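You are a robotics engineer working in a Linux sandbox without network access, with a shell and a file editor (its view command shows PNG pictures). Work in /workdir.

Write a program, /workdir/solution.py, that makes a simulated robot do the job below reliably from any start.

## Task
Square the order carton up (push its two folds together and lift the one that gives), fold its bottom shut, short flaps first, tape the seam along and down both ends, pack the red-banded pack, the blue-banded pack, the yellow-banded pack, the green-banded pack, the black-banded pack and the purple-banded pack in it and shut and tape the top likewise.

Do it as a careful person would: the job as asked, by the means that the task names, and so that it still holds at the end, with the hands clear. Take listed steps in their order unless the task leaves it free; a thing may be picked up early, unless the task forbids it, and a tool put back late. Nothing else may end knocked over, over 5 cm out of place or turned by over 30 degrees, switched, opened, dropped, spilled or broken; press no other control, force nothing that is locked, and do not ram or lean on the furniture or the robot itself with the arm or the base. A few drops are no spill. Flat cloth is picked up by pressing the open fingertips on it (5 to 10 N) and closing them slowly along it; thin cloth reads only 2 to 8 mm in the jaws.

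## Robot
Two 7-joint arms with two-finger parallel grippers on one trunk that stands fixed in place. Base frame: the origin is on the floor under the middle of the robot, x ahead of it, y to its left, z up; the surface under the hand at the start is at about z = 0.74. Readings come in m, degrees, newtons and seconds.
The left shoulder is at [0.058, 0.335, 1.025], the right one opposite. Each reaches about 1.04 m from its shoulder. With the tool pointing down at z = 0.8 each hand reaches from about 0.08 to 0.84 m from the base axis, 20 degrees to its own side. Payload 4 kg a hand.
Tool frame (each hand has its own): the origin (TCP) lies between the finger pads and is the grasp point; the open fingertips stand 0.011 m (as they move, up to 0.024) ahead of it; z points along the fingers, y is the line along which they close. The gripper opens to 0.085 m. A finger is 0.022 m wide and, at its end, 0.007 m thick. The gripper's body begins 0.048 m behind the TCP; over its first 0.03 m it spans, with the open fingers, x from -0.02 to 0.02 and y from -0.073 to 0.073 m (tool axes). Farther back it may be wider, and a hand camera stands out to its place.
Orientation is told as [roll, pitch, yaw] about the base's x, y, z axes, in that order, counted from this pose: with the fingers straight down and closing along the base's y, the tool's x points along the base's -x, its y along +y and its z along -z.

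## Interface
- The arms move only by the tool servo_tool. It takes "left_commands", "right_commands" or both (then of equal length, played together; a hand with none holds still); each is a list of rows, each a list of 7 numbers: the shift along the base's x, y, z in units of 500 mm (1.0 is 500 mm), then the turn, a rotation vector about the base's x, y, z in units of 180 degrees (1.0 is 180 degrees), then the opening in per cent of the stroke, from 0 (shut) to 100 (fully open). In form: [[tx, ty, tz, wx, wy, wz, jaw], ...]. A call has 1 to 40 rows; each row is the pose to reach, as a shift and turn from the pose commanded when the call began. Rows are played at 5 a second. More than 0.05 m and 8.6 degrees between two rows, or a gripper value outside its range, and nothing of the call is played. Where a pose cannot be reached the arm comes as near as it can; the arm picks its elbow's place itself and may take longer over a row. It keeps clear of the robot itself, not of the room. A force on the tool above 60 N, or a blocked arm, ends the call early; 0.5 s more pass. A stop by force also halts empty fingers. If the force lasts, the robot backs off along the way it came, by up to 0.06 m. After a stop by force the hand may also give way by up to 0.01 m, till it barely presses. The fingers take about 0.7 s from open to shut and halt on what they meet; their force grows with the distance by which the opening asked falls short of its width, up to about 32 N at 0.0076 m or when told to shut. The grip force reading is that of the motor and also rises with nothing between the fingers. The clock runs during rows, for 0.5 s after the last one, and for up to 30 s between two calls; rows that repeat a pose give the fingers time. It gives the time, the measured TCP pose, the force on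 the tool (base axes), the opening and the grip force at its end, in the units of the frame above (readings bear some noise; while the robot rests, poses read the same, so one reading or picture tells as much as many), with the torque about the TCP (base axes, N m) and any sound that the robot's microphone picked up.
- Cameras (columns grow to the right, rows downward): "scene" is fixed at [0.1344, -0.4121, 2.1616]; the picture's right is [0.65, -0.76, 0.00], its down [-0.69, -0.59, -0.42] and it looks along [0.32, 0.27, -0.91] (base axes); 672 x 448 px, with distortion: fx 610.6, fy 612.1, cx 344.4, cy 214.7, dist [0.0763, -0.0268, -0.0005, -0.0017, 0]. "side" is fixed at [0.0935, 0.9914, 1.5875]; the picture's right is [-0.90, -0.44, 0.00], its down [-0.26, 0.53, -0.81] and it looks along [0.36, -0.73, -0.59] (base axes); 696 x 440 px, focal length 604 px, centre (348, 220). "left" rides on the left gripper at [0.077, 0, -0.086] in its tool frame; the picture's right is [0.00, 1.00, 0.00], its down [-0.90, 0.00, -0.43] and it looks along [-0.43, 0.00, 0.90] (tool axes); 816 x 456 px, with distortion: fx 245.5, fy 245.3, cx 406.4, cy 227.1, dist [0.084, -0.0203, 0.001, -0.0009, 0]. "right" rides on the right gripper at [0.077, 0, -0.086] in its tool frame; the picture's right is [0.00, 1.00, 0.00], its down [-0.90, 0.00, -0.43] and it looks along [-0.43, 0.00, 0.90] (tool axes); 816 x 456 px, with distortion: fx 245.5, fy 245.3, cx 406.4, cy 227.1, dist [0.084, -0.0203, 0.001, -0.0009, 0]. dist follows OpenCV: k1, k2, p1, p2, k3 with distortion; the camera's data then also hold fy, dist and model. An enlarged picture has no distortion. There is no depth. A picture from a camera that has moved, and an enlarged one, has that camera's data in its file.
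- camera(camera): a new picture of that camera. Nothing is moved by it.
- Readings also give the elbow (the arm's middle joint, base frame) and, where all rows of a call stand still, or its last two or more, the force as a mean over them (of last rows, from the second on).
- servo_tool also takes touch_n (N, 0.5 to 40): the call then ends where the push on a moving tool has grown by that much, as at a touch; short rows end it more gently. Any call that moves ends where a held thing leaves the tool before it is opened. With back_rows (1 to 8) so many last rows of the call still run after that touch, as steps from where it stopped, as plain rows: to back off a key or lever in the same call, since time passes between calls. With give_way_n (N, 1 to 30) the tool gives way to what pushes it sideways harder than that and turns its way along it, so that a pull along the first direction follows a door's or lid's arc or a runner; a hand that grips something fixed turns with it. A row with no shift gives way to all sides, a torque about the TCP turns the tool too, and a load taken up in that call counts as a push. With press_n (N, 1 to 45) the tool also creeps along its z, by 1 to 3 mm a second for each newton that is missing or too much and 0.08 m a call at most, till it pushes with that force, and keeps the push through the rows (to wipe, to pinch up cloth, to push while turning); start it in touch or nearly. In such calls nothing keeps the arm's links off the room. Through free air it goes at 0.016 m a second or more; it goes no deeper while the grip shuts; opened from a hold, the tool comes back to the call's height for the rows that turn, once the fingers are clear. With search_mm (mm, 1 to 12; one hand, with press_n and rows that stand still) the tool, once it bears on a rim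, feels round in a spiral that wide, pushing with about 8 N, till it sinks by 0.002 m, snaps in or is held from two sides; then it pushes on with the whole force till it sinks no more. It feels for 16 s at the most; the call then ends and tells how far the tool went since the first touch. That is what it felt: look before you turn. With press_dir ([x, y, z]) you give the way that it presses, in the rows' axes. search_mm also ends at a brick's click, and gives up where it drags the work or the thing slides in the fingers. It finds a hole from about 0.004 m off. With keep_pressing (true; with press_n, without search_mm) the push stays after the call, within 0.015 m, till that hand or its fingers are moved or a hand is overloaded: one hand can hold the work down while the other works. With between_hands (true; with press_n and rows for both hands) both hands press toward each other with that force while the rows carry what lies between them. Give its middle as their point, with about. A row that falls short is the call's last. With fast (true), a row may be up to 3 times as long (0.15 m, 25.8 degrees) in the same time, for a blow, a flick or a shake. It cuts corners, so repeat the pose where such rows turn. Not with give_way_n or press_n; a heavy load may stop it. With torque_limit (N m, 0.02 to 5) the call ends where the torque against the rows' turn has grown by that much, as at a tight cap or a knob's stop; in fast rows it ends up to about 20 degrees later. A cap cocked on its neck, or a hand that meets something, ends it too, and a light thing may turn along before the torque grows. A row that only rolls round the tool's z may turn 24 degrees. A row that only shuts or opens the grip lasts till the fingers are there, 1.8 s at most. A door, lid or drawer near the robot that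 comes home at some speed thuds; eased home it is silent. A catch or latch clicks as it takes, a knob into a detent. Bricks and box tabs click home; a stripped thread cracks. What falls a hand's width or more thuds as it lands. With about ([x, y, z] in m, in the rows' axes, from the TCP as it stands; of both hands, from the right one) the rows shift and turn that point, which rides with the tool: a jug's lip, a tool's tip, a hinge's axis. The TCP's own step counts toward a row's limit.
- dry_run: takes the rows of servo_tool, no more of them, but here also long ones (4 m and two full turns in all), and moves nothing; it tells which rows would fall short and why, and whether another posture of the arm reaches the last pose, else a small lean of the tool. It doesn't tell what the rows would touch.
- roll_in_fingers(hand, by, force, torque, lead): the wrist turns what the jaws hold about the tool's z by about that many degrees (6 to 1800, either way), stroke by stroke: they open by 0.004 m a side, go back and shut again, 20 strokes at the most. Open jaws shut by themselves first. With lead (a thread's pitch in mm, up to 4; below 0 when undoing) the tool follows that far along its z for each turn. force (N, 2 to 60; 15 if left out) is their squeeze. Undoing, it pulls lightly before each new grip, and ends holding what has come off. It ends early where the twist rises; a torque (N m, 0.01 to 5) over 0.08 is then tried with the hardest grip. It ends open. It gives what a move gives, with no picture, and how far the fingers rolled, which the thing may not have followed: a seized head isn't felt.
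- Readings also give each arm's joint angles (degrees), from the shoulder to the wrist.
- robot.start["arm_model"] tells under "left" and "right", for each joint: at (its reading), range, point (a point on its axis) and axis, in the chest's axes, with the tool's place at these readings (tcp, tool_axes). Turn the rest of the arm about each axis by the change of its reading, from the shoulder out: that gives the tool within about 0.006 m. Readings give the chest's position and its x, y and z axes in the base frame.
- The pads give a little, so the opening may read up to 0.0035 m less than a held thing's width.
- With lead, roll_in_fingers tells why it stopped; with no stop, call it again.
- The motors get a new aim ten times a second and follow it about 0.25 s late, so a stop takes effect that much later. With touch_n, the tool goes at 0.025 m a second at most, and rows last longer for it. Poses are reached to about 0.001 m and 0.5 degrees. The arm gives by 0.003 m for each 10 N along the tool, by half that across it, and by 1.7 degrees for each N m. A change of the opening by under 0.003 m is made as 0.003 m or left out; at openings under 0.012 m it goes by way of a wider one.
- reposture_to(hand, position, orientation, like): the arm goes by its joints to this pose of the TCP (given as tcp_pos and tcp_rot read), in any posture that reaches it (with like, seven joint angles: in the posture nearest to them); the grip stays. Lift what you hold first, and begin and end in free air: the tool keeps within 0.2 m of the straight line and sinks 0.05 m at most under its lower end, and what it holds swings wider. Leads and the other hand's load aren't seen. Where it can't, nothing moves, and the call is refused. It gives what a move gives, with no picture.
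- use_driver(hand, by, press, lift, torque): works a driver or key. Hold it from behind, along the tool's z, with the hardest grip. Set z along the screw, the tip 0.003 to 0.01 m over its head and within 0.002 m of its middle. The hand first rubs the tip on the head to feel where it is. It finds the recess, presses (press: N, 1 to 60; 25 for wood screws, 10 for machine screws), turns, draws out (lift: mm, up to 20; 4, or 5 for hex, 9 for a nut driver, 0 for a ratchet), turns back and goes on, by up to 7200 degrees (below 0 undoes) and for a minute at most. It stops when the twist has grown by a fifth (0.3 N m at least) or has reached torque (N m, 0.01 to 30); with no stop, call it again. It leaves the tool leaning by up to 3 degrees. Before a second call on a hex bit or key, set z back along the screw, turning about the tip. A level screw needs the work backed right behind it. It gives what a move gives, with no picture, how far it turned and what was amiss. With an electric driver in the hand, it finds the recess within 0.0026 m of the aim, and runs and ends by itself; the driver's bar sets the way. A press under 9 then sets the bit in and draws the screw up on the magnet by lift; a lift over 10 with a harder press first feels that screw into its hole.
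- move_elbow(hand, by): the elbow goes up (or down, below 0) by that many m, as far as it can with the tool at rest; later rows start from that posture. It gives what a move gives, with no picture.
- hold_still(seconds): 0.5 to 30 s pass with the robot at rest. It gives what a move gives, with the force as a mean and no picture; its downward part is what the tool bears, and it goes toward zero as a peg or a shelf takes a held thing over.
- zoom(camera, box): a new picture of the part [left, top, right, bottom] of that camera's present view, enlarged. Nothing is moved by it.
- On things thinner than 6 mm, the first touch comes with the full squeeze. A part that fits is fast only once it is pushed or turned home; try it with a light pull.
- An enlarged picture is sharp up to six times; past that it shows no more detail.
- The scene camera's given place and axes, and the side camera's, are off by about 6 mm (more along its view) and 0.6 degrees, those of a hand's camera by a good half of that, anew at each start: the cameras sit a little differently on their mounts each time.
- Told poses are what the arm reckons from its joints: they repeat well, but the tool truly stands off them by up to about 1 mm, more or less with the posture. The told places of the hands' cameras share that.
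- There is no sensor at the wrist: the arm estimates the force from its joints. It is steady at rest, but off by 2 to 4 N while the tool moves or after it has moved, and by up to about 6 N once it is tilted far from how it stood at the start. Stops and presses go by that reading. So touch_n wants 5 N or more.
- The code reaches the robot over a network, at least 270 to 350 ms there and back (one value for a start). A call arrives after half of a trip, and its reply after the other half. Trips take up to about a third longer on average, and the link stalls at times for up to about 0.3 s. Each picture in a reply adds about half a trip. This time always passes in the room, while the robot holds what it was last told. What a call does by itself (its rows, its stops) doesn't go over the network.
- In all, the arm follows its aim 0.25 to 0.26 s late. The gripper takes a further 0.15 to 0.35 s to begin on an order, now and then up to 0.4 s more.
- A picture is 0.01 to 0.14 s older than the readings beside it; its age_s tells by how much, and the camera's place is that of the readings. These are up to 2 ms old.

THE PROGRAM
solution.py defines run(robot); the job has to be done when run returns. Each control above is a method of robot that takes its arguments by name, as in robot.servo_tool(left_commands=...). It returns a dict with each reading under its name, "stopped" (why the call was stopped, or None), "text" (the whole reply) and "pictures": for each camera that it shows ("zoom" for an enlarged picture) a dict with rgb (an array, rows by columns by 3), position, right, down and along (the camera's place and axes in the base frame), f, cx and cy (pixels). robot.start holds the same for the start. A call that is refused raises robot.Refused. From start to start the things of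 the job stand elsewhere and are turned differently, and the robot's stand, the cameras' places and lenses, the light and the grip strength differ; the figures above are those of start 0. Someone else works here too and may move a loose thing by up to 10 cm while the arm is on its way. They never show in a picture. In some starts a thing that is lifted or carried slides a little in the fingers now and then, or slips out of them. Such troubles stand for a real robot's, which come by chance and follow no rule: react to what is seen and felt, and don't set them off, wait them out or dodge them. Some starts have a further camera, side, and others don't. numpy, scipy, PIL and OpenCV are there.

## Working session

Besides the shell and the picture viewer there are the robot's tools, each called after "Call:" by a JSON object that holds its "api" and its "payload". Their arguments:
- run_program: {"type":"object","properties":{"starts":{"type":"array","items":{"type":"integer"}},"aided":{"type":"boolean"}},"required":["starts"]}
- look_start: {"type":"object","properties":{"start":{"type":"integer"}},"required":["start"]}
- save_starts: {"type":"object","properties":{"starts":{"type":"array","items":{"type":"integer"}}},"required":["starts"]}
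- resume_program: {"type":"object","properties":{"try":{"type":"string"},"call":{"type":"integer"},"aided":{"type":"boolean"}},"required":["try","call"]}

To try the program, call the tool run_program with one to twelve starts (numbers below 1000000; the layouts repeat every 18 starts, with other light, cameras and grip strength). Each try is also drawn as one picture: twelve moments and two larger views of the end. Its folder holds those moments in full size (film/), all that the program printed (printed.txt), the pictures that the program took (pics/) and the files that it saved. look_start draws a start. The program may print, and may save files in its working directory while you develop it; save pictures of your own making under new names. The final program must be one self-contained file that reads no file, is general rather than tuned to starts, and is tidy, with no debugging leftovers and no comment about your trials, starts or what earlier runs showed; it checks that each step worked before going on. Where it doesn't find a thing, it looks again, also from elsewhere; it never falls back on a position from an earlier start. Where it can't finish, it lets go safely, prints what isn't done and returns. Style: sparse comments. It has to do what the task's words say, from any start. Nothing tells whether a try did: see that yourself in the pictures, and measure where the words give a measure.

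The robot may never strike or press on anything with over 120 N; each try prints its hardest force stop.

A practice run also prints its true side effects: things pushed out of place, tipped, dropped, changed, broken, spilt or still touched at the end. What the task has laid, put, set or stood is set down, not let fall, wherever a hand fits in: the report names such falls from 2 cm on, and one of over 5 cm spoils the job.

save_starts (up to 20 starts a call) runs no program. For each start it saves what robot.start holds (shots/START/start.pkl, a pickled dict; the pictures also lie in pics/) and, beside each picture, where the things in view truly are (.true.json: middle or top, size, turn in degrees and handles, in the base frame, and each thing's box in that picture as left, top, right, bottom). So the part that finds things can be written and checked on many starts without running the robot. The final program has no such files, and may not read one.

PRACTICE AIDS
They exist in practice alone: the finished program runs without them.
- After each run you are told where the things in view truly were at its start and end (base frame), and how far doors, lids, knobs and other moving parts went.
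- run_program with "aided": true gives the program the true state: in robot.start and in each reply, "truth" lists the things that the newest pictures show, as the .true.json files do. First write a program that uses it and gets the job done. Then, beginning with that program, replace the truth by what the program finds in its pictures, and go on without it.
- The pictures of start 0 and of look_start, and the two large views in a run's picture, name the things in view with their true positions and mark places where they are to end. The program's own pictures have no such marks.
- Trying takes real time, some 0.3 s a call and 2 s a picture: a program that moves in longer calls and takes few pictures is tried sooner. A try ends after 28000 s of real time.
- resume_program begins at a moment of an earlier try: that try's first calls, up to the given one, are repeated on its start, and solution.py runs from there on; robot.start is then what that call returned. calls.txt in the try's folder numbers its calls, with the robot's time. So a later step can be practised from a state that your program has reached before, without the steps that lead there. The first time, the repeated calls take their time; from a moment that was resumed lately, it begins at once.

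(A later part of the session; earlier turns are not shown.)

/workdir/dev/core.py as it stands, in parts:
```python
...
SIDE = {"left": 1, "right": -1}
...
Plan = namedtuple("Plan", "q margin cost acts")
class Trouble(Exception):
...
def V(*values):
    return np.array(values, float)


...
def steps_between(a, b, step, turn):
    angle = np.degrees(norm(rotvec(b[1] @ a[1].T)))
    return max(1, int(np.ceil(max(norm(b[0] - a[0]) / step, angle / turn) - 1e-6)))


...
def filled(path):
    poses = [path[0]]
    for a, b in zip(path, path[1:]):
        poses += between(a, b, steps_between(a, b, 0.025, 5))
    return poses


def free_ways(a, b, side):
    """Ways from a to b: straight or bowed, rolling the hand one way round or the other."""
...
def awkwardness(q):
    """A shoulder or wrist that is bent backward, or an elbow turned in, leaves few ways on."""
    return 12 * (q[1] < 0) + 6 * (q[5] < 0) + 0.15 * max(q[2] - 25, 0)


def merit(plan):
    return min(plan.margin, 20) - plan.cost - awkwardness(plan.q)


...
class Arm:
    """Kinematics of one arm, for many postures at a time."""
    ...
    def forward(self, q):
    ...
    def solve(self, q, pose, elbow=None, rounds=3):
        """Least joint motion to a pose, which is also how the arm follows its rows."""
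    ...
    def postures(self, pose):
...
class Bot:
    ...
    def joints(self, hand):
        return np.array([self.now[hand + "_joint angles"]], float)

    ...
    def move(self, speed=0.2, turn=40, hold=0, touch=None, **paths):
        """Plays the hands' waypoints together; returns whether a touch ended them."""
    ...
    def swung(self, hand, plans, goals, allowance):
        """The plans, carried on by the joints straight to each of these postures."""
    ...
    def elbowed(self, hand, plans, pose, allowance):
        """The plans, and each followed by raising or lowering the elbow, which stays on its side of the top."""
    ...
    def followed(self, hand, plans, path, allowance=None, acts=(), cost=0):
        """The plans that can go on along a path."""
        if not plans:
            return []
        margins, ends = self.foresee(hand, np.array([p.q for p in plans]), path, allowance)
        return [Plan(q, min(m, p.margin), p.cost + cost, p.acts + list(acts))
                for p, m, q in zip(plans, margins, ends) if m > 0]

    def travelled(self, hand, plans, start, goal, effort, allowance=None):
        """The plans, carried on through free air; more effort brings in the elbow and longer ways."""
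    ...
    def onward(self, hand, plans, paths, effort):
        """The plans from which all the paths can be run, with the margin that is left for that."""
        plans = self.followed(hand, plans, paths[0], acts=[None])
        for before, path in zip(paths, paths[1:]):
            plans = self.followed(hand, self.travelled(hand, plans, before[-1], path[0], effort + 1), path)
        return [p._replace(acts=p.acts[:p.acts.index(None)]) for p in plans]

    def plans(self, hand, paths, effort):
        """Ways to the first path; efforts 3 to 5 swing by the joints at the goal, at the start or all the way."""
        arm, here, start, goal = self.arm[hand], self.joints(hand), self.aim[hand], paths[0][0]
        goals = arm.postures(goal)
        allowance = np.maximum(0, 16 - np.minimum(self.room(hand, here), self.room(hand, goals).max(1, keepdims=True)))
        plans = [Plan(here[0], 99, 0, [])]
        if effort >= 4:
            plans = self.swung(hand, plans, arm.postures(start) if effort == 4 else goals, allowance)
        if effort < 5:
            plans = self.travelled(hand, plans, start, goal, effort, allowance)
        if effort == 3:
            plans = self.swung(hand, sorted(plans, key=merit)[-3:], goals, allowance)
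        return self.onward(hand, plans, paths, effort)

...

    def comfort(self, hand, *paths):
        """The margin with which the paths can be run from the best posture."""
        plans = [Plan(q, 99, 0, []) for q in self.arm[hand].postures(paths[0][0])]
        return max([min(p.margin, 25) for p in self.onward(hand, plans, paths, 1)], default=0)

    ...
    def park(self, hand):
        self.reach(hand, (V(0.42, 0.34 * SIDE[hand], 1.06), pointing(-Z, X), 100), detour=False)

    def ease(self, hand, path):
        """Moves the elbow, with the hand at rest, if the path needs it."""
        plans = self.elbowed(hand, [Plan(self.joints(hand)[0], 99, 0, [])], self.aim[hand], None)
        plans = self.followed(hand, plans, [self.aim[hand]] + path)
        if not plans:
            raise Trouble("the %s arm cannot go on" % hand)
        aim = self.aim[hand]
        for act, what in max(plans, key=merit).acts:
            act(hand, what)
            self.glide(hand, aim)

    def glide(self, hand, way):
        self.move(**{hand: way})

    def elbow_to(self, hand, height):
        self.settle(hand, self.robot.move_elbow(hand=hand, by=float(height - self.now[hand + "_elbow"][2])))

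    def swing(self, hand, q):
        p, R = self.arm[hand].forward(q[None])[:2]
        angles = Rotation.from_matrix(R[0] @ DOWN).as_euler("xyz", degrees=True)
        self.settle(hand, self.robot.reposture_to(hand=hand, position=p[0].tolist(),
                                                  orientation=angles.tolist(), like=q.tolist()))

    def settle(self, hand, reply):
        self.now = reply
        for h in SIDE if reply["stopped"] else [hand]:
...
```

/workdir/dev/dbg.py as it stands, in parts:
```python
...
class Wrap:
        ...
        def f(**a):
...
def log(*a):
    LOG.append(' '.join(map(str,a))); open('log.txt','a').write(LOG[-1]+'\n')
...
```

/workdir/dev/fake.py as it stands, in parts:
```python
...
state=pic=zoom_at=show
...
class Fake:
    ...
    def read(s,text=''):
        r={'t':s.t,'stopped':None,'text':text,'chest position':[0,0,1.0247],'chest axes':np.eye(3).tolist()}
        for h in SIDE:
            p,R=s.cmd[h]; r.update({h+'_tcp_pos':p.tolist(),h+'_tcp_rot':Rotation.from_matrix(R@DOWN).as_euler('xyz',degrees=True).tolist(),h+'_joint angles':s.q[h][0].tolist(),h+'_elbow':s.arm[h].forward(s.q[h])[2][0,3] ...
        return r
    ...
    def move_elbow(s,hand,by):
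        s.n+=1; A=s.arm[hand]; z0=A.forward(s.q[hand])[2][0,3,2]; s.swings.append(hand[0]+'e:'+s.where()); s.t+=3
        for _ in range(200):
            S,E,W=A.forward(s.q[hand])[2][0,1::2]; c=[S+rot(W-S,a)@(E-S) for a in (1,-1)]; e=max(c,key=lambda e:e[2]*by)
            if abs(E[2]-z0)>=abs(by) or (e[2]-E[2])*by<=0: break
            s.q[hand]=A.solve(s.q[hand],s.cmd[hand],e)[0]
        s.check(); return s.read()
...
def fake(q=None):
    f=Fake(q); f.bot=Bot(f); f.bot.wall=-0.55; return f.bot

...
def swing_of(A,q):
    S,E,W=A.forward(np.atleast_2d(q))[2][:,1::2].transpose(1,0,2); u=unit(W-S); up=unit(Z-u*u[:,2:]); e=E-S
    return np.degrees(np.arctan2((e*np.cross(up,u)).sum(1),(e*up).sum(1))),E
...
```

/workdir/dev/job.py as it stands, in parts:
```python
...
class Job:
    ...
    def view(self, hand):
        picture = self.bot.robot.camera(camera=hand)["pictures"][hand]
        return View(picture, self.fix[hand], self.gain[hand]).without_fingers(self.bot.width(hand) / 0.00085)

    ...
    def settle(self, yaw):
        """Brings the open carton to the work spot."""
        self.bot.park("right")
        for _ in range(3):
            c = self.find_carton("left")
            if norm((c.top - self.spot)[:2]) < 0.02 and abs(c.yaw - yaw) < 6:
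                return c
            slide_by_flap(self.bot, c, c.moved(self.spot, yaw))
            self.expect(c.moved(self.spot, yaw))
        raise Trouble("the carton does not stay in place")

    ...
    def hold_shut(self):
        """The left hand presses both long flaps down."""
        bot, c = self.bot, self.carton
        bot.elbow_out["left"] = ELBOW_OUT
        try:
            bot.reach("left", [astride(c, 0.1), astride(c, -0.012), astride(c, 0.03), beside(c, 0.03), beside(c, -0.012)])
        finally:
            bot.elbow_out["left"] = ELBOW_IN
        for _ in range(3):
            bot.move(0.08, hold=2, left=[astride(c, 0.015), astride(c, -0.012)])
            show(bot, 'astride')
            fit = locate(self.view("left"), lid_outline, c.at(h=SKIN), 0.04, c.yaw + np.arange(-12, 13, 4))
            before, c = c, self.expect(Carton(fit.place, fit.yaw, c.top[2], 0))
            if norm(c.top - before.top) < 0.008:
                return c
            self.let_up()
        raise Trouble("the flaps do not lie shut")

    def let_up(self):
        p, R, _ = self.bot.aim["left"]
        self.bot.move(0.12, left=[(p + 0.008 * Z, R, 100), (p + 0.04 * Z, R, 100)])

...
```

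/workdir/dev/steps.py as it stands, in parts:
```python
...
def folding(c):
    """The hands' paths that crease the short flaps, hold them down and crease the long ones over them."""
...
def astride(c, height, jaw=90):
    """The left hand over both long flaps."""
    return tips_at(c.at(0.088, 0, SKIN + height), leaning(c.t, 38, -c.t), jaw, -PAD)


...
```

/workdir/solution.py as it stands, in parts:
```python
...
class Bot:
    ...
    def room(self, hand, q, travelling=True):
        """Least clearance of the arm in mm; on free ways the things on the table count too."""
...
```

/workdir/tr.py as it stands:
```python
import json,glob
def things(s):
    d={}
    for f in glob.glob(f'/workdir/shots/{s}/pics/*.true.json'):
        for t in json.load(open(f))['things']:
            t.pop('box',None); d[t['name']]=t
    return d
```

```bash
cd /workdir && cat dev/fake.py dev/offall.py dev/sh.py
```

```text
# offline kinematic robot
for f in ('core','see','steps','job','dbg'): exec(compile(open(f'/workdir/dev/{f}.py').read(),f'/workdir/dev/{f}.py','exec'))
def show(*a,**k): pass
state=pic=zoom_at=show
import traceback
class Fake:
    class Refused(Exception): pass
    def __init__(s,q=None,verbose=False):
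        s.arm={h:Arm(AM[h],V(0,0,1.0247),np.eye(3)) for h in SIDE}; s.q={h:np.array([(q or {}).get(h,AM[h]['at'])],float) for h in SIDE}
        s.cmd={h:tuple(x[0] for x in s.arm[h].forward(s.q[h])[:2]) for h in SIDE}; s.jaw={h:100 for h in SIDE}; s.t=0; s.swings=[]; s.verbose=verbose
        s.worst={}; s.start=s.read(); s.start['arm_model']=AM; s.bot=None; s.n=0; s.start['right_elbow']=[0.25,-0.446,1.38]
    def read(s,text=''):
        r={'t':s.t,'stopped':None,'text':text,'chest position':[0,0,1.0247],'chest axes':np.eye(3).tolist()}
        for h in SIDE:
            p,R=s.cmd[h]; r.update({h+'_tcp_pos':p.tolist(),h+'_tcp_rot':Rotation.from_matrix(R@DOWN).as_euler('xyz',degrees=True).tolist(),h+'_joint angles':s.q[h][0].tolist(),h+'_elbow':s.arm[h].forward(s.q[h])[2][0,3].tolist(),h+'_ft_force':[0,0,0],h+'_torque':[0,0,0],h+'_gripper_width':max(0.022,s.jaw[h]*0.00085),h+'_gripper_force':20})
        return r
    def where(s):
        f=[x for x in traceback.extract_stack() if 'steps.py' in x.filename or 'job.py' in x.filename and x.name not in ('look',) or x.name=='exp']; return '%s:%d'%(f[-1].name,f[-1].lineno) if f else '?'
    def note(s,k,v,x=''):
        if v<s.worst.get(k,(1e9,))[0]: s.worst[k]=(round(float(v)),s.where()+x)
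    def check(s):
        B={h:s.arm[h].balls(s.q[h],s.bot.load[h] if s.bot else []) for h in SIDE}
        D=norm(B['left'][0][0][:,None]-B['right'][0][0])-B['left'][1][:,None]-B['right'][1]
        s.note('hands',1000*D.min(),' %d-%d'%np.unravel_index(D.argmin(),D.shape)); s.note('y',1000*(B['right'][0][0][:,1]-B['right'][1]).min())
        for h in SIDE:
            s.note('lim',s.arm[h].slack(s.q[h])[0]); s.note('mast',1000*(norm(B[h][0][0][:,:2]-MAST)-0.04-B[h][1]).min())
    def servo_tool(s,**a):
        s.n+=1; c0=dict(s.cmd); H=[h for h in SIDE if h+'_commands' in a]
        for i in range(len(a[H[0]+'_commands'])):
            for h in H:
                r=V(*a[h+'_commands'][i]); pose=(c0[h][0]+0.5*r[:3],Rotation.from_rotvec(np.pi*r[3:6]).as_matrix()@c0[h][1])
                assert norm(pose[0]-s.cmd[h][0])<0.0501 and np.degrees(norm(rotvec(pose[1]@s.cmd[h][1].T)))<8.6
                s.q[h],e=s.arm[h].solve(s.q[h],pose,rounds=4); s.cmd[h]=pose; s.jaw[h]=r[6]
                if e[0]>0.003 or s.arm[h].slack(s.q[h])[0]<0: raise Trouble('FAKE %s limit at %s q=%s miss %.3f p=%s'%(h,s.where(),s.q[h][0].round(),e[0],pose[0]))
            s.t+=0.2; s.check()
        s.t+=0.9
        return s.read()
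    def reposture_to(s,hand,position,orientation,like):
        s.n+=1; q0=s.q[hand]; s.cmd[hand]=(V(*position),Rotation.from_euler('xyz',orientation,degrees=True).as_matrix()@DOWN)
        for f in np.linspace(0,1,10): s.q[hand]=q0+f*(np.array([like])-q0); s.check()
        s.swings.append(hand[0]+':'+s.where()); s.t+=7
        return s.read()
    def move_elbow(s,hand,by):
        s.n+=1; A=s.arm[hand]; z0=A.forward(s.q[hand])[2][0,3,2]; s.swings.append(hand[0]+'e:'+s.where()); s.t+=3
        for _ in range(200):
            S,E,W=A.forward(s.q[hand])[2][0,1::2]; c=[S+rot(W-S,a)@(E-S) for a in (1,-1)]; e=max(c,key=lambda e:e[2]*by)
            if abs(E[2]-z0)>=abs(by) or (e[2]-E[2])*by<=0: break
            s.q[hand]=A.solve(s.q[hand],s.cmd[hand],e)[0]
        s.check(); return s.read()
    def hold_still(s,seconds): return s.read()
def fake(q=None):
    f=Fake(q); f.bot=Bot(f); f.bot.wall=-0.55; return f.bot

def resumed(run,call):
    import glob
    L=json.load(open(glob.glob(f'/workdir/runs/{run}*')[0]+'/joints.json')); N=len(open(glob.glob(f'/workdir/runs/{run}*')[0]+'/calls.txt').read().strip().split('\n'))
    return fake(L[call-N-1])
def begun(s):
    import pickle
    d=pickle.load(open(f'/workdir/shots/{s}/start.pkl','rb')); return fake({h:d[h+'_joint angles'] for h in SIDE})
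def swing_of(A,q):
    S,E,W=A.forward(np.atleast_2d(q))[2][:,1::2].transpose(1,0,2); u=unit(W-S); up=unit(Z-u*u[:,2:]); e=E-S
    return np.degrees(np.arctan2((e*np.cross(up,u)).sum(1),(e*up).sum(1))),E
_r2=Bot.reach
def _reach2(b,hand,*paths,**kw):
    path=paths[0] if isinstance(paths[0],list) else [paths[0]]
    import os
    b.robot.verbose=bool(os.environ.get('V')) and any(x.name in os.environ['V'].split() for x in traceback.extract_stack()); n0=len(b.robot.swings)
    if b.robot.verbose:
        A=b.arm[hand]; q=A.postures(path[0]); q=q[q[:,1]>0]; m,e=b.foresee(hand,q,path); s=swing_of(A,q)[0]
        _pp(hand[0],b.robot.where(),*['%s '%k+' '.join('%d:%d'%(s[i].round(),m[i]) for i in np.argsort(s) if m[i]>5 and round(s[i]/10)%2==0 and q[i,5]*g>0) for k,g in (('+',1),('-',-1))])
    _r2(b,hand,*paths,**kw)
    if b.robot.verbose: _pp('     ->',[x.split(':')[0] for x in b.robot.swings[n0:]],b.joints(hand)[0].round().astype(int),b.foresee(hand,b.joints(hand),path)[1][0].round().astype(int))
_pp=print
Bot.reach=_reach2

import pickle
def layout(s):
    """offline job with truth-free fake perception"""
    d=pickle.load(open('/workdir/dev/layouts.pkl','rb'))[s]; b=begun(s); b.robot.start['pictures']={h:{'rgb':np.full((2,2,3),200)} for h in SIDE}
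    j=Job(b.robot); b.robot.bot=j.bot; G=globals(); Job.view=lambda j,h:None
    G['table_edges']=lambda v:d['edges']; G['mount_errors']=lambda v:j.fix
    G['locate']=lambda v,o,near,sp,yaws,**k: Fit(*d['leaflet']) if o is leaflet_outline else Fit(near,np.mean(yaws),0,1)
    G['locate_roller']=lambda *a:Fit(V(0,-0.012,0),0,0,1); G['taped']=lambda *a:True
    G['locate_flat']=lambda *a:Fit(*d['flat']); G['locate_gun']=lambda *a:j.gun or Fit(*d['gun']); G['locate_pack']=lambda v,k,*a:j.packs.get(k) or Fit(*d[k])
    return j
exec(open('/workdir/dev/fake.py').read())
import os,time
skip=[int(x) for x in os.environ.get('SKIP','').split()]
for s in map(int,sys.argv[1:]):
    j=layout(s); j.bot.robot.verbose=bool(os.environ.get('V')); t0=time.time()
    try:
        for i,(name,step) in enumerate(j.steps()):
            if i not in skip: step()
    except Trouble as e: print(s,'TROUBLE',name,str(e).replace('arm finds no clear way','')[:170],end=' ')
    r=j.bot.robot; print(s,{k:v for k,v in r.worst.items() if v[0]<{'arms':15,'hands':-16,'lim':8,'mast':20,'y':-999}[k]},'swings',len(r.swings),'t',round(r.t),'cpu %.0f'%(time.time()-t0),flush=True)
for f in ('core','see','steps'): exec(compile(open(f'/workdir/dev/{f}.py').read(),f'/workdir/dev/{f}.py','exec'))
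import pickle,sys,json,glob
sys.path.insert(0,'/workdir')
from tr import things
from PIL import Image
np.set_printoptions(precision=3,suppress=True,linewidth=200)
def shot(s): return pickle.load(open(f'/workdir/shots/{s}/start.pkl','rb'))
def tile(ims,cols,name='m'):
    ims=[np.nan_to_num(i).clip(0,255).astype(np.uint8) for i in ims]; ims=[np.dstack([i]*3) if i.ndim==2 else i for i in ims]
    h=max(i.shape[0] for i in ims); w=max(i.shape[1] for i in ims); W=np.zeros((h*-(-len(ims)//cols),w*cols,3),np.uint8)
    for k,i in enumerate(ims): W[k//cols*h:k//cols*h+i.shape[0],k%cols*w:k%cols*w+i.shape[1]]=i
    Image.fromarray(W).save(f'/workdir/pics/{name}.png')
def loadpic(f):
    d=json.load(open(f[:-4]+'.json')); d['rgb']=np.array(Image.open(f).convert('RGB')); return d
def vload(run,n):
    f=glob.glob(f'/workdir/runs/{run}*')[0]+'/v%03d'%n; d=pickle.load(open(f+'.pkl','rb')); p=dict(d['pic']); p['rgb']=np.array(Image.open(f+'.png').convert('RGB'))
    v=View(p,d['fix'],d['gain']).without_fingers(d['jaw']); v.raw=p['rgb']; v.d=d; v.T=d['truth']
    v.c=None
    if d['carton']: v.c=Carton((0,0),0,0); vars(v.c).update(d['carton'])
    return v
def true_carton(v):
    g=v.T['order carton']; m=(V(*g['centre'])+v.T['order carton back wall']['centre'])/2
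    return v.c.moved(m,v.c.yaw+wrap(g['yaw']+90-v.c.yaw,180))
def draw(im,v,P,col,r=1):
    for u in v.project(np.asarray(P).reshape(-1,3)):
        if np.isfinite(u).all(): cv2.circle(im,tuple(int(round(x)) for x in u),r,col,-1)
    return im
```

```bash
cd /workdir && cat > dev/t7.py <<'E'
exec(open('/workdir/dev/fake.py').read())
for run,calls in (('057_start1',range(76,81)),('057_start2',range(36,44))):
    L=json.load(open(f'runs/{run}/joints.json'))
    i,n,wall,am,d=pickle.loads(base64.b64decode(open(f'runs/{run}/state2.txt').read()))
    A=Arm(am['right'],V(0,0,1.0247),np.eye(3))
    print(run,wall)
    for c in calls:
        q=np.array([L[c-1]['right']]); p,R,P,_=A.forward(q); print(c,q[0].round(),'E',P[0,3].round(3),'W',P[0,5].round(3),'p',p[0].round(3))
E
python3 dev/t7.py; sed -n 36,44p runs/057_start2/calls.txt; grep -n "elbow\|swing" runs/057_start2/log.txt | head; python3 - <<'E'
import json
for s in (0,1,2):
    d=json.load(open(f'/workdir/shots/{s}/pics/000_scene.true.json')) if False else None
import glob; print(glob.glob('/workdir/shots/1/*'), glob.glob('/workdir/shots/1/pics/*'))
E
```

```text
057_start1 -0.61
76 [ -31.   50. -117.  109.   67.   70.  136.] E [ 0.325 -0.508  1.3  ] W [ 0.317 -0.196  1.34 ] p [ 0.433 -0.061  1.086]
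77 [-54.  17. -62. 122.  24.  43. -23.] E [ 0.122 -0.43   1.429] W [ 0.355 -0.341  1.236] p [ 0.408 -0.341  0.931]
78 [-54.  17. -62. 122.  24.  43. -23.] E [ 0.122 -0.43   1.429] W [ 0.355 -0.341  1.236] p [ 0.408 -0.341  0.931]
79 [-50.  15. -56. 122.  20.  41. -18.] E [ 0.12  -0.413  1.433] W [ 0.354 -0.342  1.236] p [ 0.407 -0.341  0.931]
80 [-78.  37. -89. 116.  46.  61.  96.] E [ 0.1   -0.573  1.366] W [ 0.359 -0.432  1.257] p [ 0.414 -0.438  0.953]
057_start2 -0.615
36 [ 19.  38. -47.  56.  35.  90. -56.] E [ 0.303 -0.254  1.36 ] W [0.472 0.01  1.392] p [0.525 0.01  1.087]
37 [ 19.  38. -47.  56.  35.  90. -56.] E [ 0.303 -0.254  1.36 ] W [0.472 0.01  1.392] p [0.524 0.01  1.086]
38 [ 19.  38. -47.  56.  35.  90. -56.] E [ 0.303 -0.254  1.36 ] W [0.472 0.01  1.392] p [0.525 0.01  1.087]
39 [ 19.  38. -47.  56.  35.  90. -56.] E [ 0.303 -0.254  1.36 ] W [0.472 0.01  1.392] p [0.524 0.01  1.086]
40 [ 27.  34. -27.  56.  22.  86. -49.] E [ 0.27  -0.232  1.376] W [0.471 0.01  1.392] p [0.524 0.011 1.087]
41 [-42.  62. -66.  95.   3.  43.  85.] E [ 0.327 -0.587  1.224] W [ 0.545 -0.394  1.106] p [ 0.55  -0.15   0.916]
42 [-27.  46. -31.  96. -39.  52. 120.] E [ 0.326 -0.472  1.318] W [ 0.544 -0.395  1.106] p [ 0.55  -0.151  0.916]
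43 [-27.  46. -31.  96. -39.  52. 120.] E [ 0.326 -0.472  1.318] W [ 0.545 -0.396  1.106] p [ 0.551 -0.152  0.916]
36 122.4 s move_elbow
37 128.1 s servo_tool
38 131.4 s move_elbow
39 132.4 s servo_tool
40 135.1 s move_elbow
41 139.4 s servo_tool
42 142.1 s move_elbow
43 143.2 s servo_tool
44 144.9 s servo_tool
2:  elbow left -0.098 [ -41   48 -102   85   48  102  126]
3:  elbow right -0.116 [-23  52 -95  78  53 101 119]
20:  elbow left 0.008 [-22  36 -28  75   6  72 -94]
21:  elbow left 0.177 [-33  51 -39  90 -27  56 113]
22:  elbow right 0.021 [ 27  34 -27  56  22  86 -49]
25:  elbow right 0.097 [-27  46 -31  96 -39  52 120]
34:  swing left [ 59  13  29  69  -1  78 -32] off 4
35:  elbow left -0.021 [ 85  21  74  70 -20  81 -18]
36:  elbow left 0.009 [ 104   21  116  109  -52   65 -111]
37:  swing right [  0  43 -46  48  22  69 -75] off 4
['/workdir/shots/1/start.pkl', '/workdir/shots/1/pics'] ['/workdir/shots/1/pics/000_scene.png', '/workdir/shots/1/pics/000_left.json', '/workdir/shots/1/pics/000_left.png', '/workdir/shots/1/pics/000_side.true.json', '/workdir/shots/1/pics/000_scene.json', '/workdir/shots/1/pics/000_scene.true.json', '/workdir/shots/1/pics/000_right.true.json', '/workdir/shots/1/pics/000_right.png', '/workdir/shots/1/pics/000_left.true.json', '/workdir/shots/1/pics/000_side.json', '/workdir/shots/1/pics/000_right.json', '/workdir/shots/1/pics/000_side.png']
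```

```bash
cd /workdir && cat > dev/t7.py <<'E'
exec(open('/workdir/dev/fake.py').read())
for run,c in (('057_start2',41),('057_start1',77)):
    L=json.load(open(f'runs/{run}/joints.json'))
    i,n,wall,am,d=pickle.loads(base64.b64decode(open(f'runs/{run}/state2.txt').read()))
    A=Arm(am['right'],V(0,0,1.0247),np.eye(3))
    q0=np.array([L[c-2]['right']]); q1=np.array([L[c-1]['right']]); a=[x[0] for x in A.forward(q0)[:2]]+[0]; b=[x[0] for x in A.forward(q1)[:2]]+[0]
    print(run,'real',q1[0].round(),A.forward(q1)[2][0,3])
    for way in free_ways(a,b,-1):
        q=q0; ys=[]; P=filled([a]+way)
        for pose in P: q=A.solve(q,pose)[0]; ys.append(A.forward(q)[2][0,3,1])
        print(q[0].round(),np.round(min(ys),3),sum(steps_between(u,v,.04,8) for u,v in zip([a]+way,way))*0.2)
E
python3 dev/t7.py
```

```text
057_start2 real [-42.  62. -66.  95.   3.  43.  85.] [ 0.3269 -0.5872  1.2242]
[-44.  68. -75.  95.  17.  45.  74.] -0.609 3.2
[  -4.   42.    5.   97.  -61.   69. -224.] -0.357 8.0
[-43.  63. -67.  95.   4.  43.  85.] -0.588 3.4000000000000004
[  -4.   42.    6.   97.  -62.   69. -224.] -0.355 8.0
[-41.  60. -63.  95.  -2.  43.  90.] -0.576 3.4000000000000004
[  -4.   42.    7.   97.  -62.   70. -224.] -0.353 8.0
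[-42.  61. -63.  95.  -1.  43.  89.] -0.578 3.4000000000000004
[  -3.   42.    7.   97.  -62.   70. -224.] -0.364 8.0
057_start1 real [-54.  17. -62. 122.  24.  43. -23.] [ 0.1224 -0.4301  1.4287]
[ -43.   81. -128.  122.   71.  115.  275.] -0.622 4.800000000000001
[-54.  17. -62. 122.  24.  43. -23.] -0.545 6.4
[ -35.   89. -137.  122.   71.  128.  269.] -0.583 4.800000000000001
[-53.  17. -61. 122.  23.  42. -22.] -0.538 6.4
[ -27.   94. -147.  122.   69.  140.  262.] -0.559 4.800000000000001
[-52.  16. -59. 122.  22.  42. -21.] -0.557 6.4
[ -35.   88. -137.  122.   71.  128.  269.] -0.639 4.800000000000001
[-54.  17. -63. 122.  24.  43. -23.] -0.617 6.4
```

```bash
cd /workdir && cat > dev/t7.py <<'E'
exec(open('/workdir/dev/fake.py').read())
run='057_start2'
L=json.load(open(f'runs/{run}/joints.json'))
b=fake(L[39]); b.wall=-0.615
q=np.array([L[40]['right']]); print(b.room('right',q).T, b.room('right',b.joints('right')).T)
E
python3 dev/t7.py; grep -n "wall" runs/057_start2/solution.py | head -20
```

```text
[[-22.1308  46.0334 271.6562  90.9332]] [[256.0267  70.3581 111.0337 262.2758]]
217:        self.wall = -np.inf
304:        gaps = [middles[..., 1] - self.wall, np.minimum(norm(middles[..., :2] - MAST) - 0.06, elbow)]
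474:# Carton: half spans to the walls' mid-planes, wall height, flap length, half the board.
716:    """The x of the table's front edge and the y of its right edge, where a wall stands."""
782:        """A point outside the flap whose wall faces out, folded in by that angle."""
960:    wall = end - 0.013
962:               [(-end - 0.025, 0.05, -3), (-end - 0.015, -TAB, -3), (-wall, -TAB, -3)],
963:               [(-wall, -0.002, -3), (-end + 0.012, top - 0.007, 3), (-end + 0.022, top - 0.006, 12), (0, top - 0.006, 15)],
965:                (end + 0.003, 0, 57), (end + 0.003, -0.013, 57), (wall, -0.013, 57), (wall, -TAB, 57)],
1004:    """Paths that lower a pack into its slot, and that roll it to the wall and leave."""
1014:    drop, wall = half - 0.064, 0.042 if layer else 0.031
1020:        leave += [pose(drop - 0.046, 0.052, 0, 0), pose(drop - 0.046, 0.008, 0, 0), pose(wall, 0.008, 8, 0), pose(wall - 0.012, 0.012, 6, 0)]
1056:        self.bot.wall = right + 0.02
1373:    log('  C',tag,'#%d'%b.robot.n,T.get('order carton inside',{}).get('top'),c.get('yaw'),c.get('tilt'),' '.join(''.join(w[0] for w in k.split()[2:])+'=%.0f'%v['now'] for k,v in sorted(T.items()) if 'now' in v and 'carton' in k and abs(v['now'])>0.6 and not k.endswith(('back wall','right wall'))))
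1382:            for k,v in zip(['slack','jump','miss','wall','mast','other','table']+list('ABCDEFGHIJK'),[A.slack(q2)[0],40-abs(q2-q).max(),50-2e4*miss[0],*b.room(hand,q2)[:,0]]):
1414:        if who in('locate','hold_shut'): g=T['order carton']; t=(V(*g['centre'])+T['order carton back wall']['centre'])/2,g['yaw']+90,180
1423:    open('state%d.txt'%i,'w').write(base64.b64encode(pickle.dumps((i,j.bot.robot.n,j.bot.wall,j.bot.robot.start['arm_model'],d),2)).decode())
1425:    i,j.bot.robot.n,j.bot.wall,am,d=pickle.loads(base64.b64decode(STATE))
1441:            if i==0: log('   fix',*[(1000*v).round(1) for v in j.fix.values()],'wall',j.bot.wall,'spot',j.spot,'scores',[int(100*f.score) for f in (j.leaflet,j.flat,j.gun,*j.packs.values())])
```

```bash
cd /workdir && cat > dev/t7.py <<'E'
exec(open('/workdir/dev/fake.py').read())
import re
out=[]
for run in ('057_start1','057_start2','057_start3','057_start36'):
    L=json.load(open(f'runs/{run}/joints.json'))
    i,n,wall,am,d=pickle.loads(base64.b64decode(open(f'runs/{run}/state2.txt').read()))
    calls=[int(l.split()[0]) for l in open(f'runs/{run}/calls.txt') if 'move_elbow' in l]
    el=[l.split()[1:3] for l in open(f'runs/{run}/log.txt') if l.startswith('  elbow')]
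    for c,(h,by) in zip(calls,el):
        A=Arm(am[h],V(0,0,1.0247),np.eye(3)); q=np.array([L[c-2][h] if c>1 and L[c-2] else am[h]['at'],L[c-1][h]]); s,E=swing_of(A,q)
        out.append((float(by),E[1,2]-E[0,2],s[0],s[1]))
for o in sorted(out,key=lambda o:abs(o[3])): print('by %.3f short %.3f swing %.0f -> %.0f'%(o[0],o[0]-o[1],o[2],o[3]),end=' | ')
E
python3 dev/t7.py
```

```text
by -0.004 short -0.004 swing -5 -> -5 | by -0.004 short -0.004 swing -6 -> -6 | by -0.005 short -0.005 swing -7 -> -7 | by 0.004 short 0.004 swing -12 -> -12 | by 0.008 short 0.004 swing -18 -> -15 | by 0.019 short 0.003 swing 27 -> 15 | by 0.009 short 0.004 swing -19 -> -15 | by 0.051 short 0.005 swing -39 -> -18 | by 0.018 short 0.005 swing -28 -> -18 | by 0.018 short 0.005 swing -28 -> -18 | by 0.008 short 0.004 swing 22 -> 18 | by 0.028 short 0.006 swing -38 -> -19 | by 0.021 short 0.005 swing -33 -> -19 | by 0.019 short 0.007 swing -31 -> -19 | by -0.014 short -0.004 swing -8 -> -20 | by 0.015 short 0.003 swing -31 -> -20 | by -0.012 short -0.006 swing -12 -> -23 | by 0.097 short 0.003 swing -56 -> -23 | by 0.088 short 0.004 swing -53 -> -26 | by -0.018 short -0.003 swing -12 -> -26 | by -0.011 short -0.005 swing -21 -> -26 | by 0.177 short 0.006 swing 80 -> 30 | by 0.200 short 0.002 swing 85 -> 31 | by -0.021 short -0.005 swing -9 -> -31 | by -0.021 short -0.004 swing -10 -> -32 | by -0.021 short -0.003 swing -9 -> -32 | by 0.007 short 0.001 swing -36 -> -32 | by 0.169 short 0.006 swing 77 -> 33 | by 0.072 short 0.005 swing -55 -> -33 | by 0.009 short 0.003 swing -36 -> -33 | by 0.010 short 0.003 swing -37 -> -33 | by 0.210 short 0.001 swing 89 -> 33 | by 0.082 short 0.002 swing -59 -> -35 | by -0.021 short -0.004 swing -18 -> -41 | by -0.022 short 0.002 swing -42 -> -51 | by -0.060 short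 0.001 swing 31 -> 56 | by -0.060 short 0.002 swing 32 -> 57 | by -0.060 short 0.004 swing 32 -> 57 | by -0.023 short -0.005 swing -53 -> -59 | by -0.102 short 0.001 swing -13 -> -70 | by 0.053 short 0.004 swing -84 -> -70 | by -0.105 short 0.000 swing 14 -> 70 | by -0.098 short -0.002 swing 32 -> 71 | by -0.116 short -0.008 swing -26 -> -71 | by -0.118 short -0.002 swing -16 -> -72 | by -0.092 short 0.004 swing -42 -> -75 | by -0.095 short 0.004 swing 34 -> 75 | by -0.119 short 0.005 swing -27 -> -76 | by -0.154 short 0.003 swing 12 -> 77 | 
```

```bash
cd /workdir; for s in 2 3 36; do W=150 ./lg 057_start$s | sed -n '/== 3/,$p'; done
```

```text
== 3 fold the bottom #59 t194
short #67 | l [536 76 977] F[1.1 0.4 6.8] w68 | r [644 16 978] F[-1.9 0.2 5.8] w0
near #72 | l [606 56 972] F[0.1 1.1 5.2] w77 | r [553 -2 988] F[-1.2 0.8 11.4] w69
far #74 | l [598 58 992] F[3.4 0.5 6.4] w0 | r [552 -3 988] F[-2.4 -1.9 11.3] w69
== 4 tape the bottom #75 t261
astride #83 | l [520 87 984] F[-1.5 1.9 22.4] w78 | r [ 465 -99 1087] F[-1.9 -1.5 3. ] w68
 see #84 hold_shut [0.586 0.033] 50/0.0 (77) err [-0.7 -0.3] -0.2
 C #84 [0.584, 0.035, 0.961] -40.0 90 bbf=90 btf=1 fbf=90 ftf=1 lbf=90 lw=88 rbf=90
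 see #87 gun [ 0.496 -0.343] 0/0.0 (60) err [-3.9 -1.3] 0.3
 gun [ 30. 1. -26.] 90
 see #96 roller [ 0.012 -0.001] -17/0.0 (75)
stick #98 rip | l [520 87 984] F[-1.5 1.1 21.2] w78 | r [ 706 -73 1104] F[ 4.2 -4.5 -2.4] w22
mid #99 rip, snap | l [520 87 984] F[-1.2 0.9 20.8] w78 | r [ 568 45 1179] F[-0.9 -1.6 -6.9] w22
 gun [ 31. -0. -26.] 90
 see #102 roller [0.008 0.002] -2/0.0 (97)
in #107 rip | l [590 136 989] F[ 0.8 0.1 13.8] w0 | r [ 378 204 1091] F[-4.1 3.2 -6.1] w22
far #108 rip | l [590 136 989] F[ 0.8 0.1 13.9] w0 | r [ 379 204 1040] F[-2.7 -0.1 -5. ] w22
 #109 servo heard: snap
off #109 snap | l [590 136 989] F[ 0.5 0.4 14. ] w0 | r [ 580 34 1251] F[-1.6 -0.5 -4.5] w22
TROUBLE the tape does not cover the seam and both ends [('tape', 1234)]
== 3 fold the bottom #60 t191
short #67 | l [538 77 977] F[1.4 1.1 5.3] w69 | r [645 17 978] F[-0.6 1.7 6.2] w0
near #75 | l [609 57 972] F[ 2.5 -0.1 4.4] w77 | r [555 -1 988] F[-2.3 1.2 12.8] w69
far #77 | l [598 58 992] F[4.1 1.4 1.8] w0 | r [555 -2 989] F[-1.6 0.4 13.5] w69
 #78 servo row 4 (right hand): LEFT
== 4 tape the bottom #79 t259
astride #87 | l [521 88 985] F[ 3.2 0.4 19.1] w78 | r [ 469 -100 1087] F[1.4 1.5 1.1] w68
 see #88 hold_shut [0.574 0.047] 52/0.0 (83) err [ 0.2 -0.5] -0.6
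 C #88 [0.572, 0.049, 0.961] -37.0 90 bbf=90 btf=1 fbf=90 ftf=1 lbf=90 lw=88 rbf=90
astride #90 | l [507 97 986] F[ 4.1 -0.7 21.4] w78 | r [ 469 -100 1087] F[0.3 2.2 2.3] w68
 see #91 hold_shut [0.57 0.043] 50/0.0 (33) err [ 4.1 -8.8] -2.0
 C #91 [0.562, 0.054, 0.965] -38.0 90 bbf=90 btf=1 fbf=90 ftf=1 lbf=90 lw=89 rbf=90
 see #94 gun [ 0.537 -0.362] -8/0.0 (73) err [-1.9 -0.6] 0.6
 gun [ 30. 0. -30.] 93
 see #101 roller [ 0.003 -0.008] -20/0.0 (76)
stick #103 | l [506 98 986] F[ 2.6 0.3 20.6] w78 | r [ 688 -59 1096] F[ 3.6 -1.1 -1.4] w22
mid #104 rip, rip, rip | l [507 97 985] F[ 3.2 -1.5 18.4] w78 | r [ 554 52 1175] F[2.2 0.9 5.3] w22
 gun [ 31. 1. -29.] 90
 see #107 roller [ 0.003 -0.005] -8/0.0 (83)
in #112 | l [575 144 990] F[ 5.7 -1.5 11.2] w0 | r [ 365 211 1083] F[-7. 8.5 0.4] w22
far #113 rip | l [575 144 990] F[ 5.5 -1.7 11.5] w0 | r [ 365 210 1032] F[-4.3 8.4 0.4] w22
 #114 servo heard: snap
off #114 snap | l [575 144 990] F[ 4.7 -1. 11.9] w0 | r [ 566 43 1238] F[ 0.4 0.9 -1.8] w22
--- 057_start36
== 0 look round #0 t0
 fix [ 0.4 0.5 -0.9 0.4 5.1 8.8] [ 1.1 -0.3 3. 2.6 4.7 -4.1] wall -0.6699999999999999 spot [0.585 0.03 0.74 ] scores [65, 77, 76, 69, 69, 63, 88, 33, 
== 1 square the carton #18 t49
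 see #21 flat [ 0.593 -0.071] 1/0.0 (68) err [-2.1 -0.9] 0.7
 see #22 flat [ 0.599 -0.07 ] -0/0.0 (75) err [3.6 0. ] -0.3
 see #25 flat [ 0.592 -0.072] 0/0.0 (68) err [-3.3 -1.7] 0.1
 see #26 flat [ 0.597 -0.072] 0/0.0 (75) err [ 1.8 -2.5] 0.1
sq #27 | l [597 131 955] F[0.1 2.4 0.4] w68 | r [ 597 -276 955] F[-2.3 0.5 -1.5] w68
sq #28 | l [597 121 835] F[-0.7 2.8 1.2] w68 | r [ 597 -245 836] F[-0.6 1.2 -2.2] w68
sq #29 | l [597 147 759] F[-0.1 4.6 1.4] w68 | r [ 597 -293 764] F[-1. 0.1 -0.7] w68
sq #30 | l [598 137 759] F[-1.8 16.1 4.1] w69 | r [ 598 -282 813] F[ -1.3 -13.1 0.4] w68
sq #32 | l [585 333 974] F[-1.1 0.5 -0.7] w68 | r [ 585 -121 940] F[-1.7 -0.9 4.1] w69
sq #34 | l [585 333 974] F[-0.8 0.1 -0.4] w68 | r [586 21 891] F[-2.5 -3.8 11.8] w69
 #35 servo row 4 (right hand): LEFT
sq #36 | l [585 334 974] F[-0.9 1.2 0.2] w68 | r [ 585 -111 940] F[-0.8 1.7 4.3] w69
sq #37 | l [585 334 974] F[-0.8 1.3 0.2] w68 | r [ 585 -110 950] F[-1.2 1.4 -2.7] w68
sq #38 | l [585 334 974] F[-0.8 1.2 0.2] w68 | r [ 585 -111 1030] F[-2.1 1.7 -1.5] w68
 see #40 locate [0.588 0.009] 1/0.0 (82) err [0.9 3.6] 0.5
 C #40 [0.525, 0.002, 0.833] -90.0 0 lw=92
== 2 stand it bottom up #40 t127
squeeze #49 | l [557 150 875] F[-0.8 11.5 2.2] w52 | r [ 561 -123 877] F[-1.5 -8.1 -2.1] w51
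turned #50 | l [581 167 942] F[-1. 11.8 2.9] w50 | r [ 630 -102 940] F[-1.1 -6.2 -1.1] w52
 see #55 locate [0.588 0.031] 10/-0.6 (73) err [0.2 0.8] 0.1
 C #55 [0.587, 0.031, 0.961] -80.0 90 lw=89
pinch #58 | l [ 568 141 1043] F[-4. 3.7 0. ] w4 | r [ 420 -340 1060] F[ 0. 0.5 -0.5] w85
 see #63 locate [0.586 0.03 ] 48/-0.4 (74) err [0.6 0.9] 0.1
 C #63 [0.585, 0.03, 0.961] -42.0 90 lw=90
== 3 fold the bottom #63 t196
short #70 | l [536 76 976] F[-1.9 2.2 4.6] w69 | r [644 18 978] F[-3.5 0.4 3.8] w0
near #75 | l [608 56 972] F[-1. 1.9 4.9] w76 | r [555 -2 988] F[-2.8 -0.1 9.9] w69
far #77 | l [599 57 993] F[0.4 5.3 5. ] w0 | r [555 -3 988] F[-4. -0.6 10.5] w69
 #78 servo row 4 (right hand): LEFT
== 4 tape the bottom #79 t261
astride #87 | l [521 87 984] F[-1.5 5.7 19.9] w80 | r [ 468 -101 1086] F[-1.3 0.1 -1.2] w67
 see #88 hold_shut [0.572 0.045] 51/0.0 (82) err [0.3 0.3] 0.0
 C #88 [0.57, 0.046, 0.961] -39.0 90 bbf=90 btf=1 fbf=90 ftf=1 lbf=90 lw=89 rbf=90
astride #90 | l [505 96 986] F[ 2.6 2.9 21.5] w79 | r [ 468 -101 1086] F[-1.4 -0.8 -1.2] w67
 see #91 hold_shut [0.566 0.039] 49/0.0 (28) err [ 4.7 -9.3] -0.9
 C #91 [0.559, 0.051, 0.966] -40.0 90 bbf=90 btf=1 fbf=90 ftf=1 lbf=90 lw=90 rbf=90
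astride #93 | l [499 95 985] F[-1.6 6.3 20.2] w79 | r [ 467 -101 1086] F[-1.4 -0.4 -1.6] w67
 see #94 hold_shut [0.556 0.049] 50/0.0 (83) err [-0.2 0.7] -0.2
 C #94 [0.556, 0.048, 0.961] -40.0 90 bbf=90 btf=1 fbf=90 ftf=1 lbf=90 lw=90 rbf=90
TROUBLE the flaps do not lie shut [('tape', 1229), ('hold_shut', 1162)]
== 3 fold the bottom #63 t196
short #70 | l [536 76 976] F[-1.9 2.2 4.6] w69 | r [644 18 978] F[-3.5 0.4 3.8] w0
near #75 | l [608 56 972] F[-1. 1.9 4.9] w76 | r [555 -2 988] F[-2.8 -0.1 9.9] w69
far #77 | l [599 57 993] F[0.4 5.3 5. ] w0 | r [555 -3 988] F[-4. -0.6 10.5] w69
 #78 servo row 4 (right hand): LEFT
== 4 tape the bottom #79 t261
astride #87 | l [521 87 984] F[-1.5 5.7 19.9] w80 | r [ 468 -101 1086] F[-1.3 0.1 -1.2] w67
 see #88 hold_shut [0.572 0.045] 51/0.0 (82) err [0.3 0.3] 0.0
 C #88 [0.57, 0.046, 0.961] -39.0 90 bbf=90 btf=1 fbf=90 ftf=1 lbf=90 lw=89 rbf=90
astride #90 | l [505 96 986] F[ 2.6 2.9 21.5] w79 | r [ 468 -101 1086] F[-1.4 -0.8 -1.2] w67
 see #91 hold_shut [0.566 0.039] 49/0.0 (28) err [ 4.7 -9.3] -0.9
 C #91 [0.559, 0.051, 0.966] -40.0 90 bbf=90 btf=1 fbf=90 ftf=1 lbf=90 lw=90 rbf=90
astride #93 | l [499 95 985] F[-1.6 6.3 20.2] w79 | r [ 467 -101 1086] F[-1.4 -0.4 -1.6] w67
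 see #94 hold_shut [0.556 0.049] 50/0.0 (83) err [-0.2 0.7] -0.2
 C #94 [0.556, 0.048, 0.961] -40.0 90 bbf=90 btf=1 fbf=90 ftf=1 lbf=90 lw=90 rbf=90
TROUBLE the flaps do not lie shut [('tape', 1229), ('hold_shut', 1162)]
```

```bash
cd /workdir && python3 - <<'E'
import re
s=open('dev/core.py').read()
old=s[s.index('    def plans(self, hand, paths, effort):'):s.index('    def comfort(self')]
new='''    def plans(self, hand, paths, goals, effort, allowance):
        """Ways to the first path; efforts 3 to 5 swing by the joints at the goal, at the start or all the way."""
        plans, start = self.present(hand), self.aim[hand]
        if effort >= 4:
            plans = self.swung(hand, plans, self.arm[hand].postures(start) if effort == 4 else goals, allowance)
        if effort < 5:
            plans = self.travelled(hand, plans, start, paths[0][0], effort, allowance)
        if effort == 3:
            plans = self.swung(hand, sorted(plans, key=merit)[-3:], goals, allowance)
        return self.onward(hand, plans, paths, effort)

    def present(self, hand):
        return [Plan(self.joints(hand)[0], 99, 0, [])]

    def reach(self, hand, *paths, detour=True):
        """Goes through free air to the first path's start, in a posture that suits all the paths."""
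        paths = [p if isinstance(p, list) else [p] for p in paths]
        goals = self.arm[hand].postures(paths[0][0])
        efforts = [0, 1, 2, 3, 4] if self.load[hand] else [0, 1, 2, 5, 3, 4]
        for _ in range(7):
            ends = np.minimum(self.room(hand, self.joints(hand)), self.room(hand, goals).max(1, keepdims=True))
            allowance, found = np.maximum(0, 16 - ends), []
            for effort in efforts:
                if not any(p.margin > 9 and awkwardness(p.q) < 3 for p, _ in found):
                    found += [(p, effort) for p in self.plans(hand, paths, goals, effort, allowance)]
            if detour and not self.load[hand] and not any(p.margin > 5 and awkwardness(p.q) < 5 for p, _ in found):
                self.park(hand)
                detour = False
                continue
            if not found:
                break
            best, effort = max(found, key=lambda f: merit(f[0]))
            try:
                if not all(act(hand, what, allowance) for act, what in best.acts):
                    continue
            except self.robot.Refused:
                efforts.remove(effort)
                continue
            if best.acts[-1][0] != self.glide:
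                self.move(**{hand: paths[0][0]})
            if any(p.margin > min(7, best.margin / 2) for p in self.onward(hand, self.present(hand), paths, effort)):
                return
        raise Trouble("the %s arm finds no clear way" % hand)

'''
s=s.replace(old,new)
old=s[s.index('    def ease(self'):]
new='''    def ease(self, hand, path):
        """Moves the elbow, with the hand at rest, if the path needs it."""
        aim = self.aim[hand]
        plans = self.followed(hand, self.elbowed(hand, self.present(hand), aim, None), [aim] + path)
        if not plans:
            raise Trouble("the %s arm cannot go on" % hand)
        for act, what in max(plans, key=merit).acts:
            act(hand, what)
            self.move(**{hand: aim})

    def carry_out(self, hand, acts, allowance):
        """Stops short, and says so, where the arm stands too differently from the plan."""
        for act, what in acts:
            if act == self.glide and not self.followed(hand, self.present(hand), [self.aim[hand]] + what, allowance):
                return False
            act(hand, what)
        return True

    def glide(self, hand, way):
        self.move(**{hand: way})

    def elbow_to(self, hand, height):
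        by = height - self.now[hand + "_elbow"][2]
        self.settle(hand, self.robot.move_elbow(hand=hand, by=float(by + np.copysign(0.004, by))))
'''+old[old.index('\n    def swing(self'):]
s=s.replace(old,new)
s=s.replace("if not all(act(hand, what, allowance) for act, what in best.acts):","if not self.carry_out(hand, best.acts, allowance):")
open('dev/core.py','w').write(s)
s=open('dev/fake.py').read()
s=s.replace("if abs(E[2]-z0)>=abs(by) or","if abs(E[2]-z0)>=abs(by)-0.005 or")
open('dev/fake.py','w').write(s)
E
cat > dev/x.py <<'E'
_show=show
def show(b,tag,hands=SIDE):
    _show(b,tag); b.robot.camera(camera='side' if 0 else 'scene'); state(b,tag,False)
def fold_flaps(bot, c):
    left, right = folding(c)
    bot.reach("left", sum(left, []))
    bot.reach("right", right[0] + right[1])
    bot.move(0.08, left=left[0], right=right[0])
    show(bot, 'short')
    bot.move(0.12, left=left[1], right=right[1])
    show(bot, 'short off')
    bot.move(0.1, left=left[2])
    bot.reach("right", right[2] + right[3])
    bot.move(0.08, right=right[2])
    show(bot, 'near')
    bot.move(left=left[3])
    show(bot, 'left up')
    bot.move(0.08, left=left[4])
    show(bot, 'far')
    bot.move(0.1, left=left[5], right=right[3])
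    show(bot, 'off')
def tape(j):
    j.view('left'); j.hold_shut(); raise Trouble('end')
Job.tape=tape
E
python3 - <<'E'
s=open('/workdir/dev/job.py').read()
s=s.replace('''        for _ in range(3):
            bot.move(0.08, hold=2, left=[astride''','''        for _ in range(3):
            self.view("left")
            show(bot, 'over')
            bot.move(0.08, hold=2, left=[astride''')
s=s.replace('''            self.let_up()
        raise Trouble("the flaps''','''            self.let_up(0.1)
            bot.move(left=astride(c, 0.1))
        raise Trouble("the flaps''')
s=s.replace("def let_up(self):","def let_up(self, by):").replace("(p + 0.04 * Z, R, 100)","(p + by * Z, R, 100)").replace("self.let_up()","self.let_up(0.04)")
open('/workdir/dev/job.py','w').write(s)
E
sed -i 's|runs/$1\*/state|runs/$1/state|; s|runs/$1\*/log|runs/$1/log|' mk2; ./mk2 057_start3 3 5
```

```text
== 3 fold the bottom #60 t191
```

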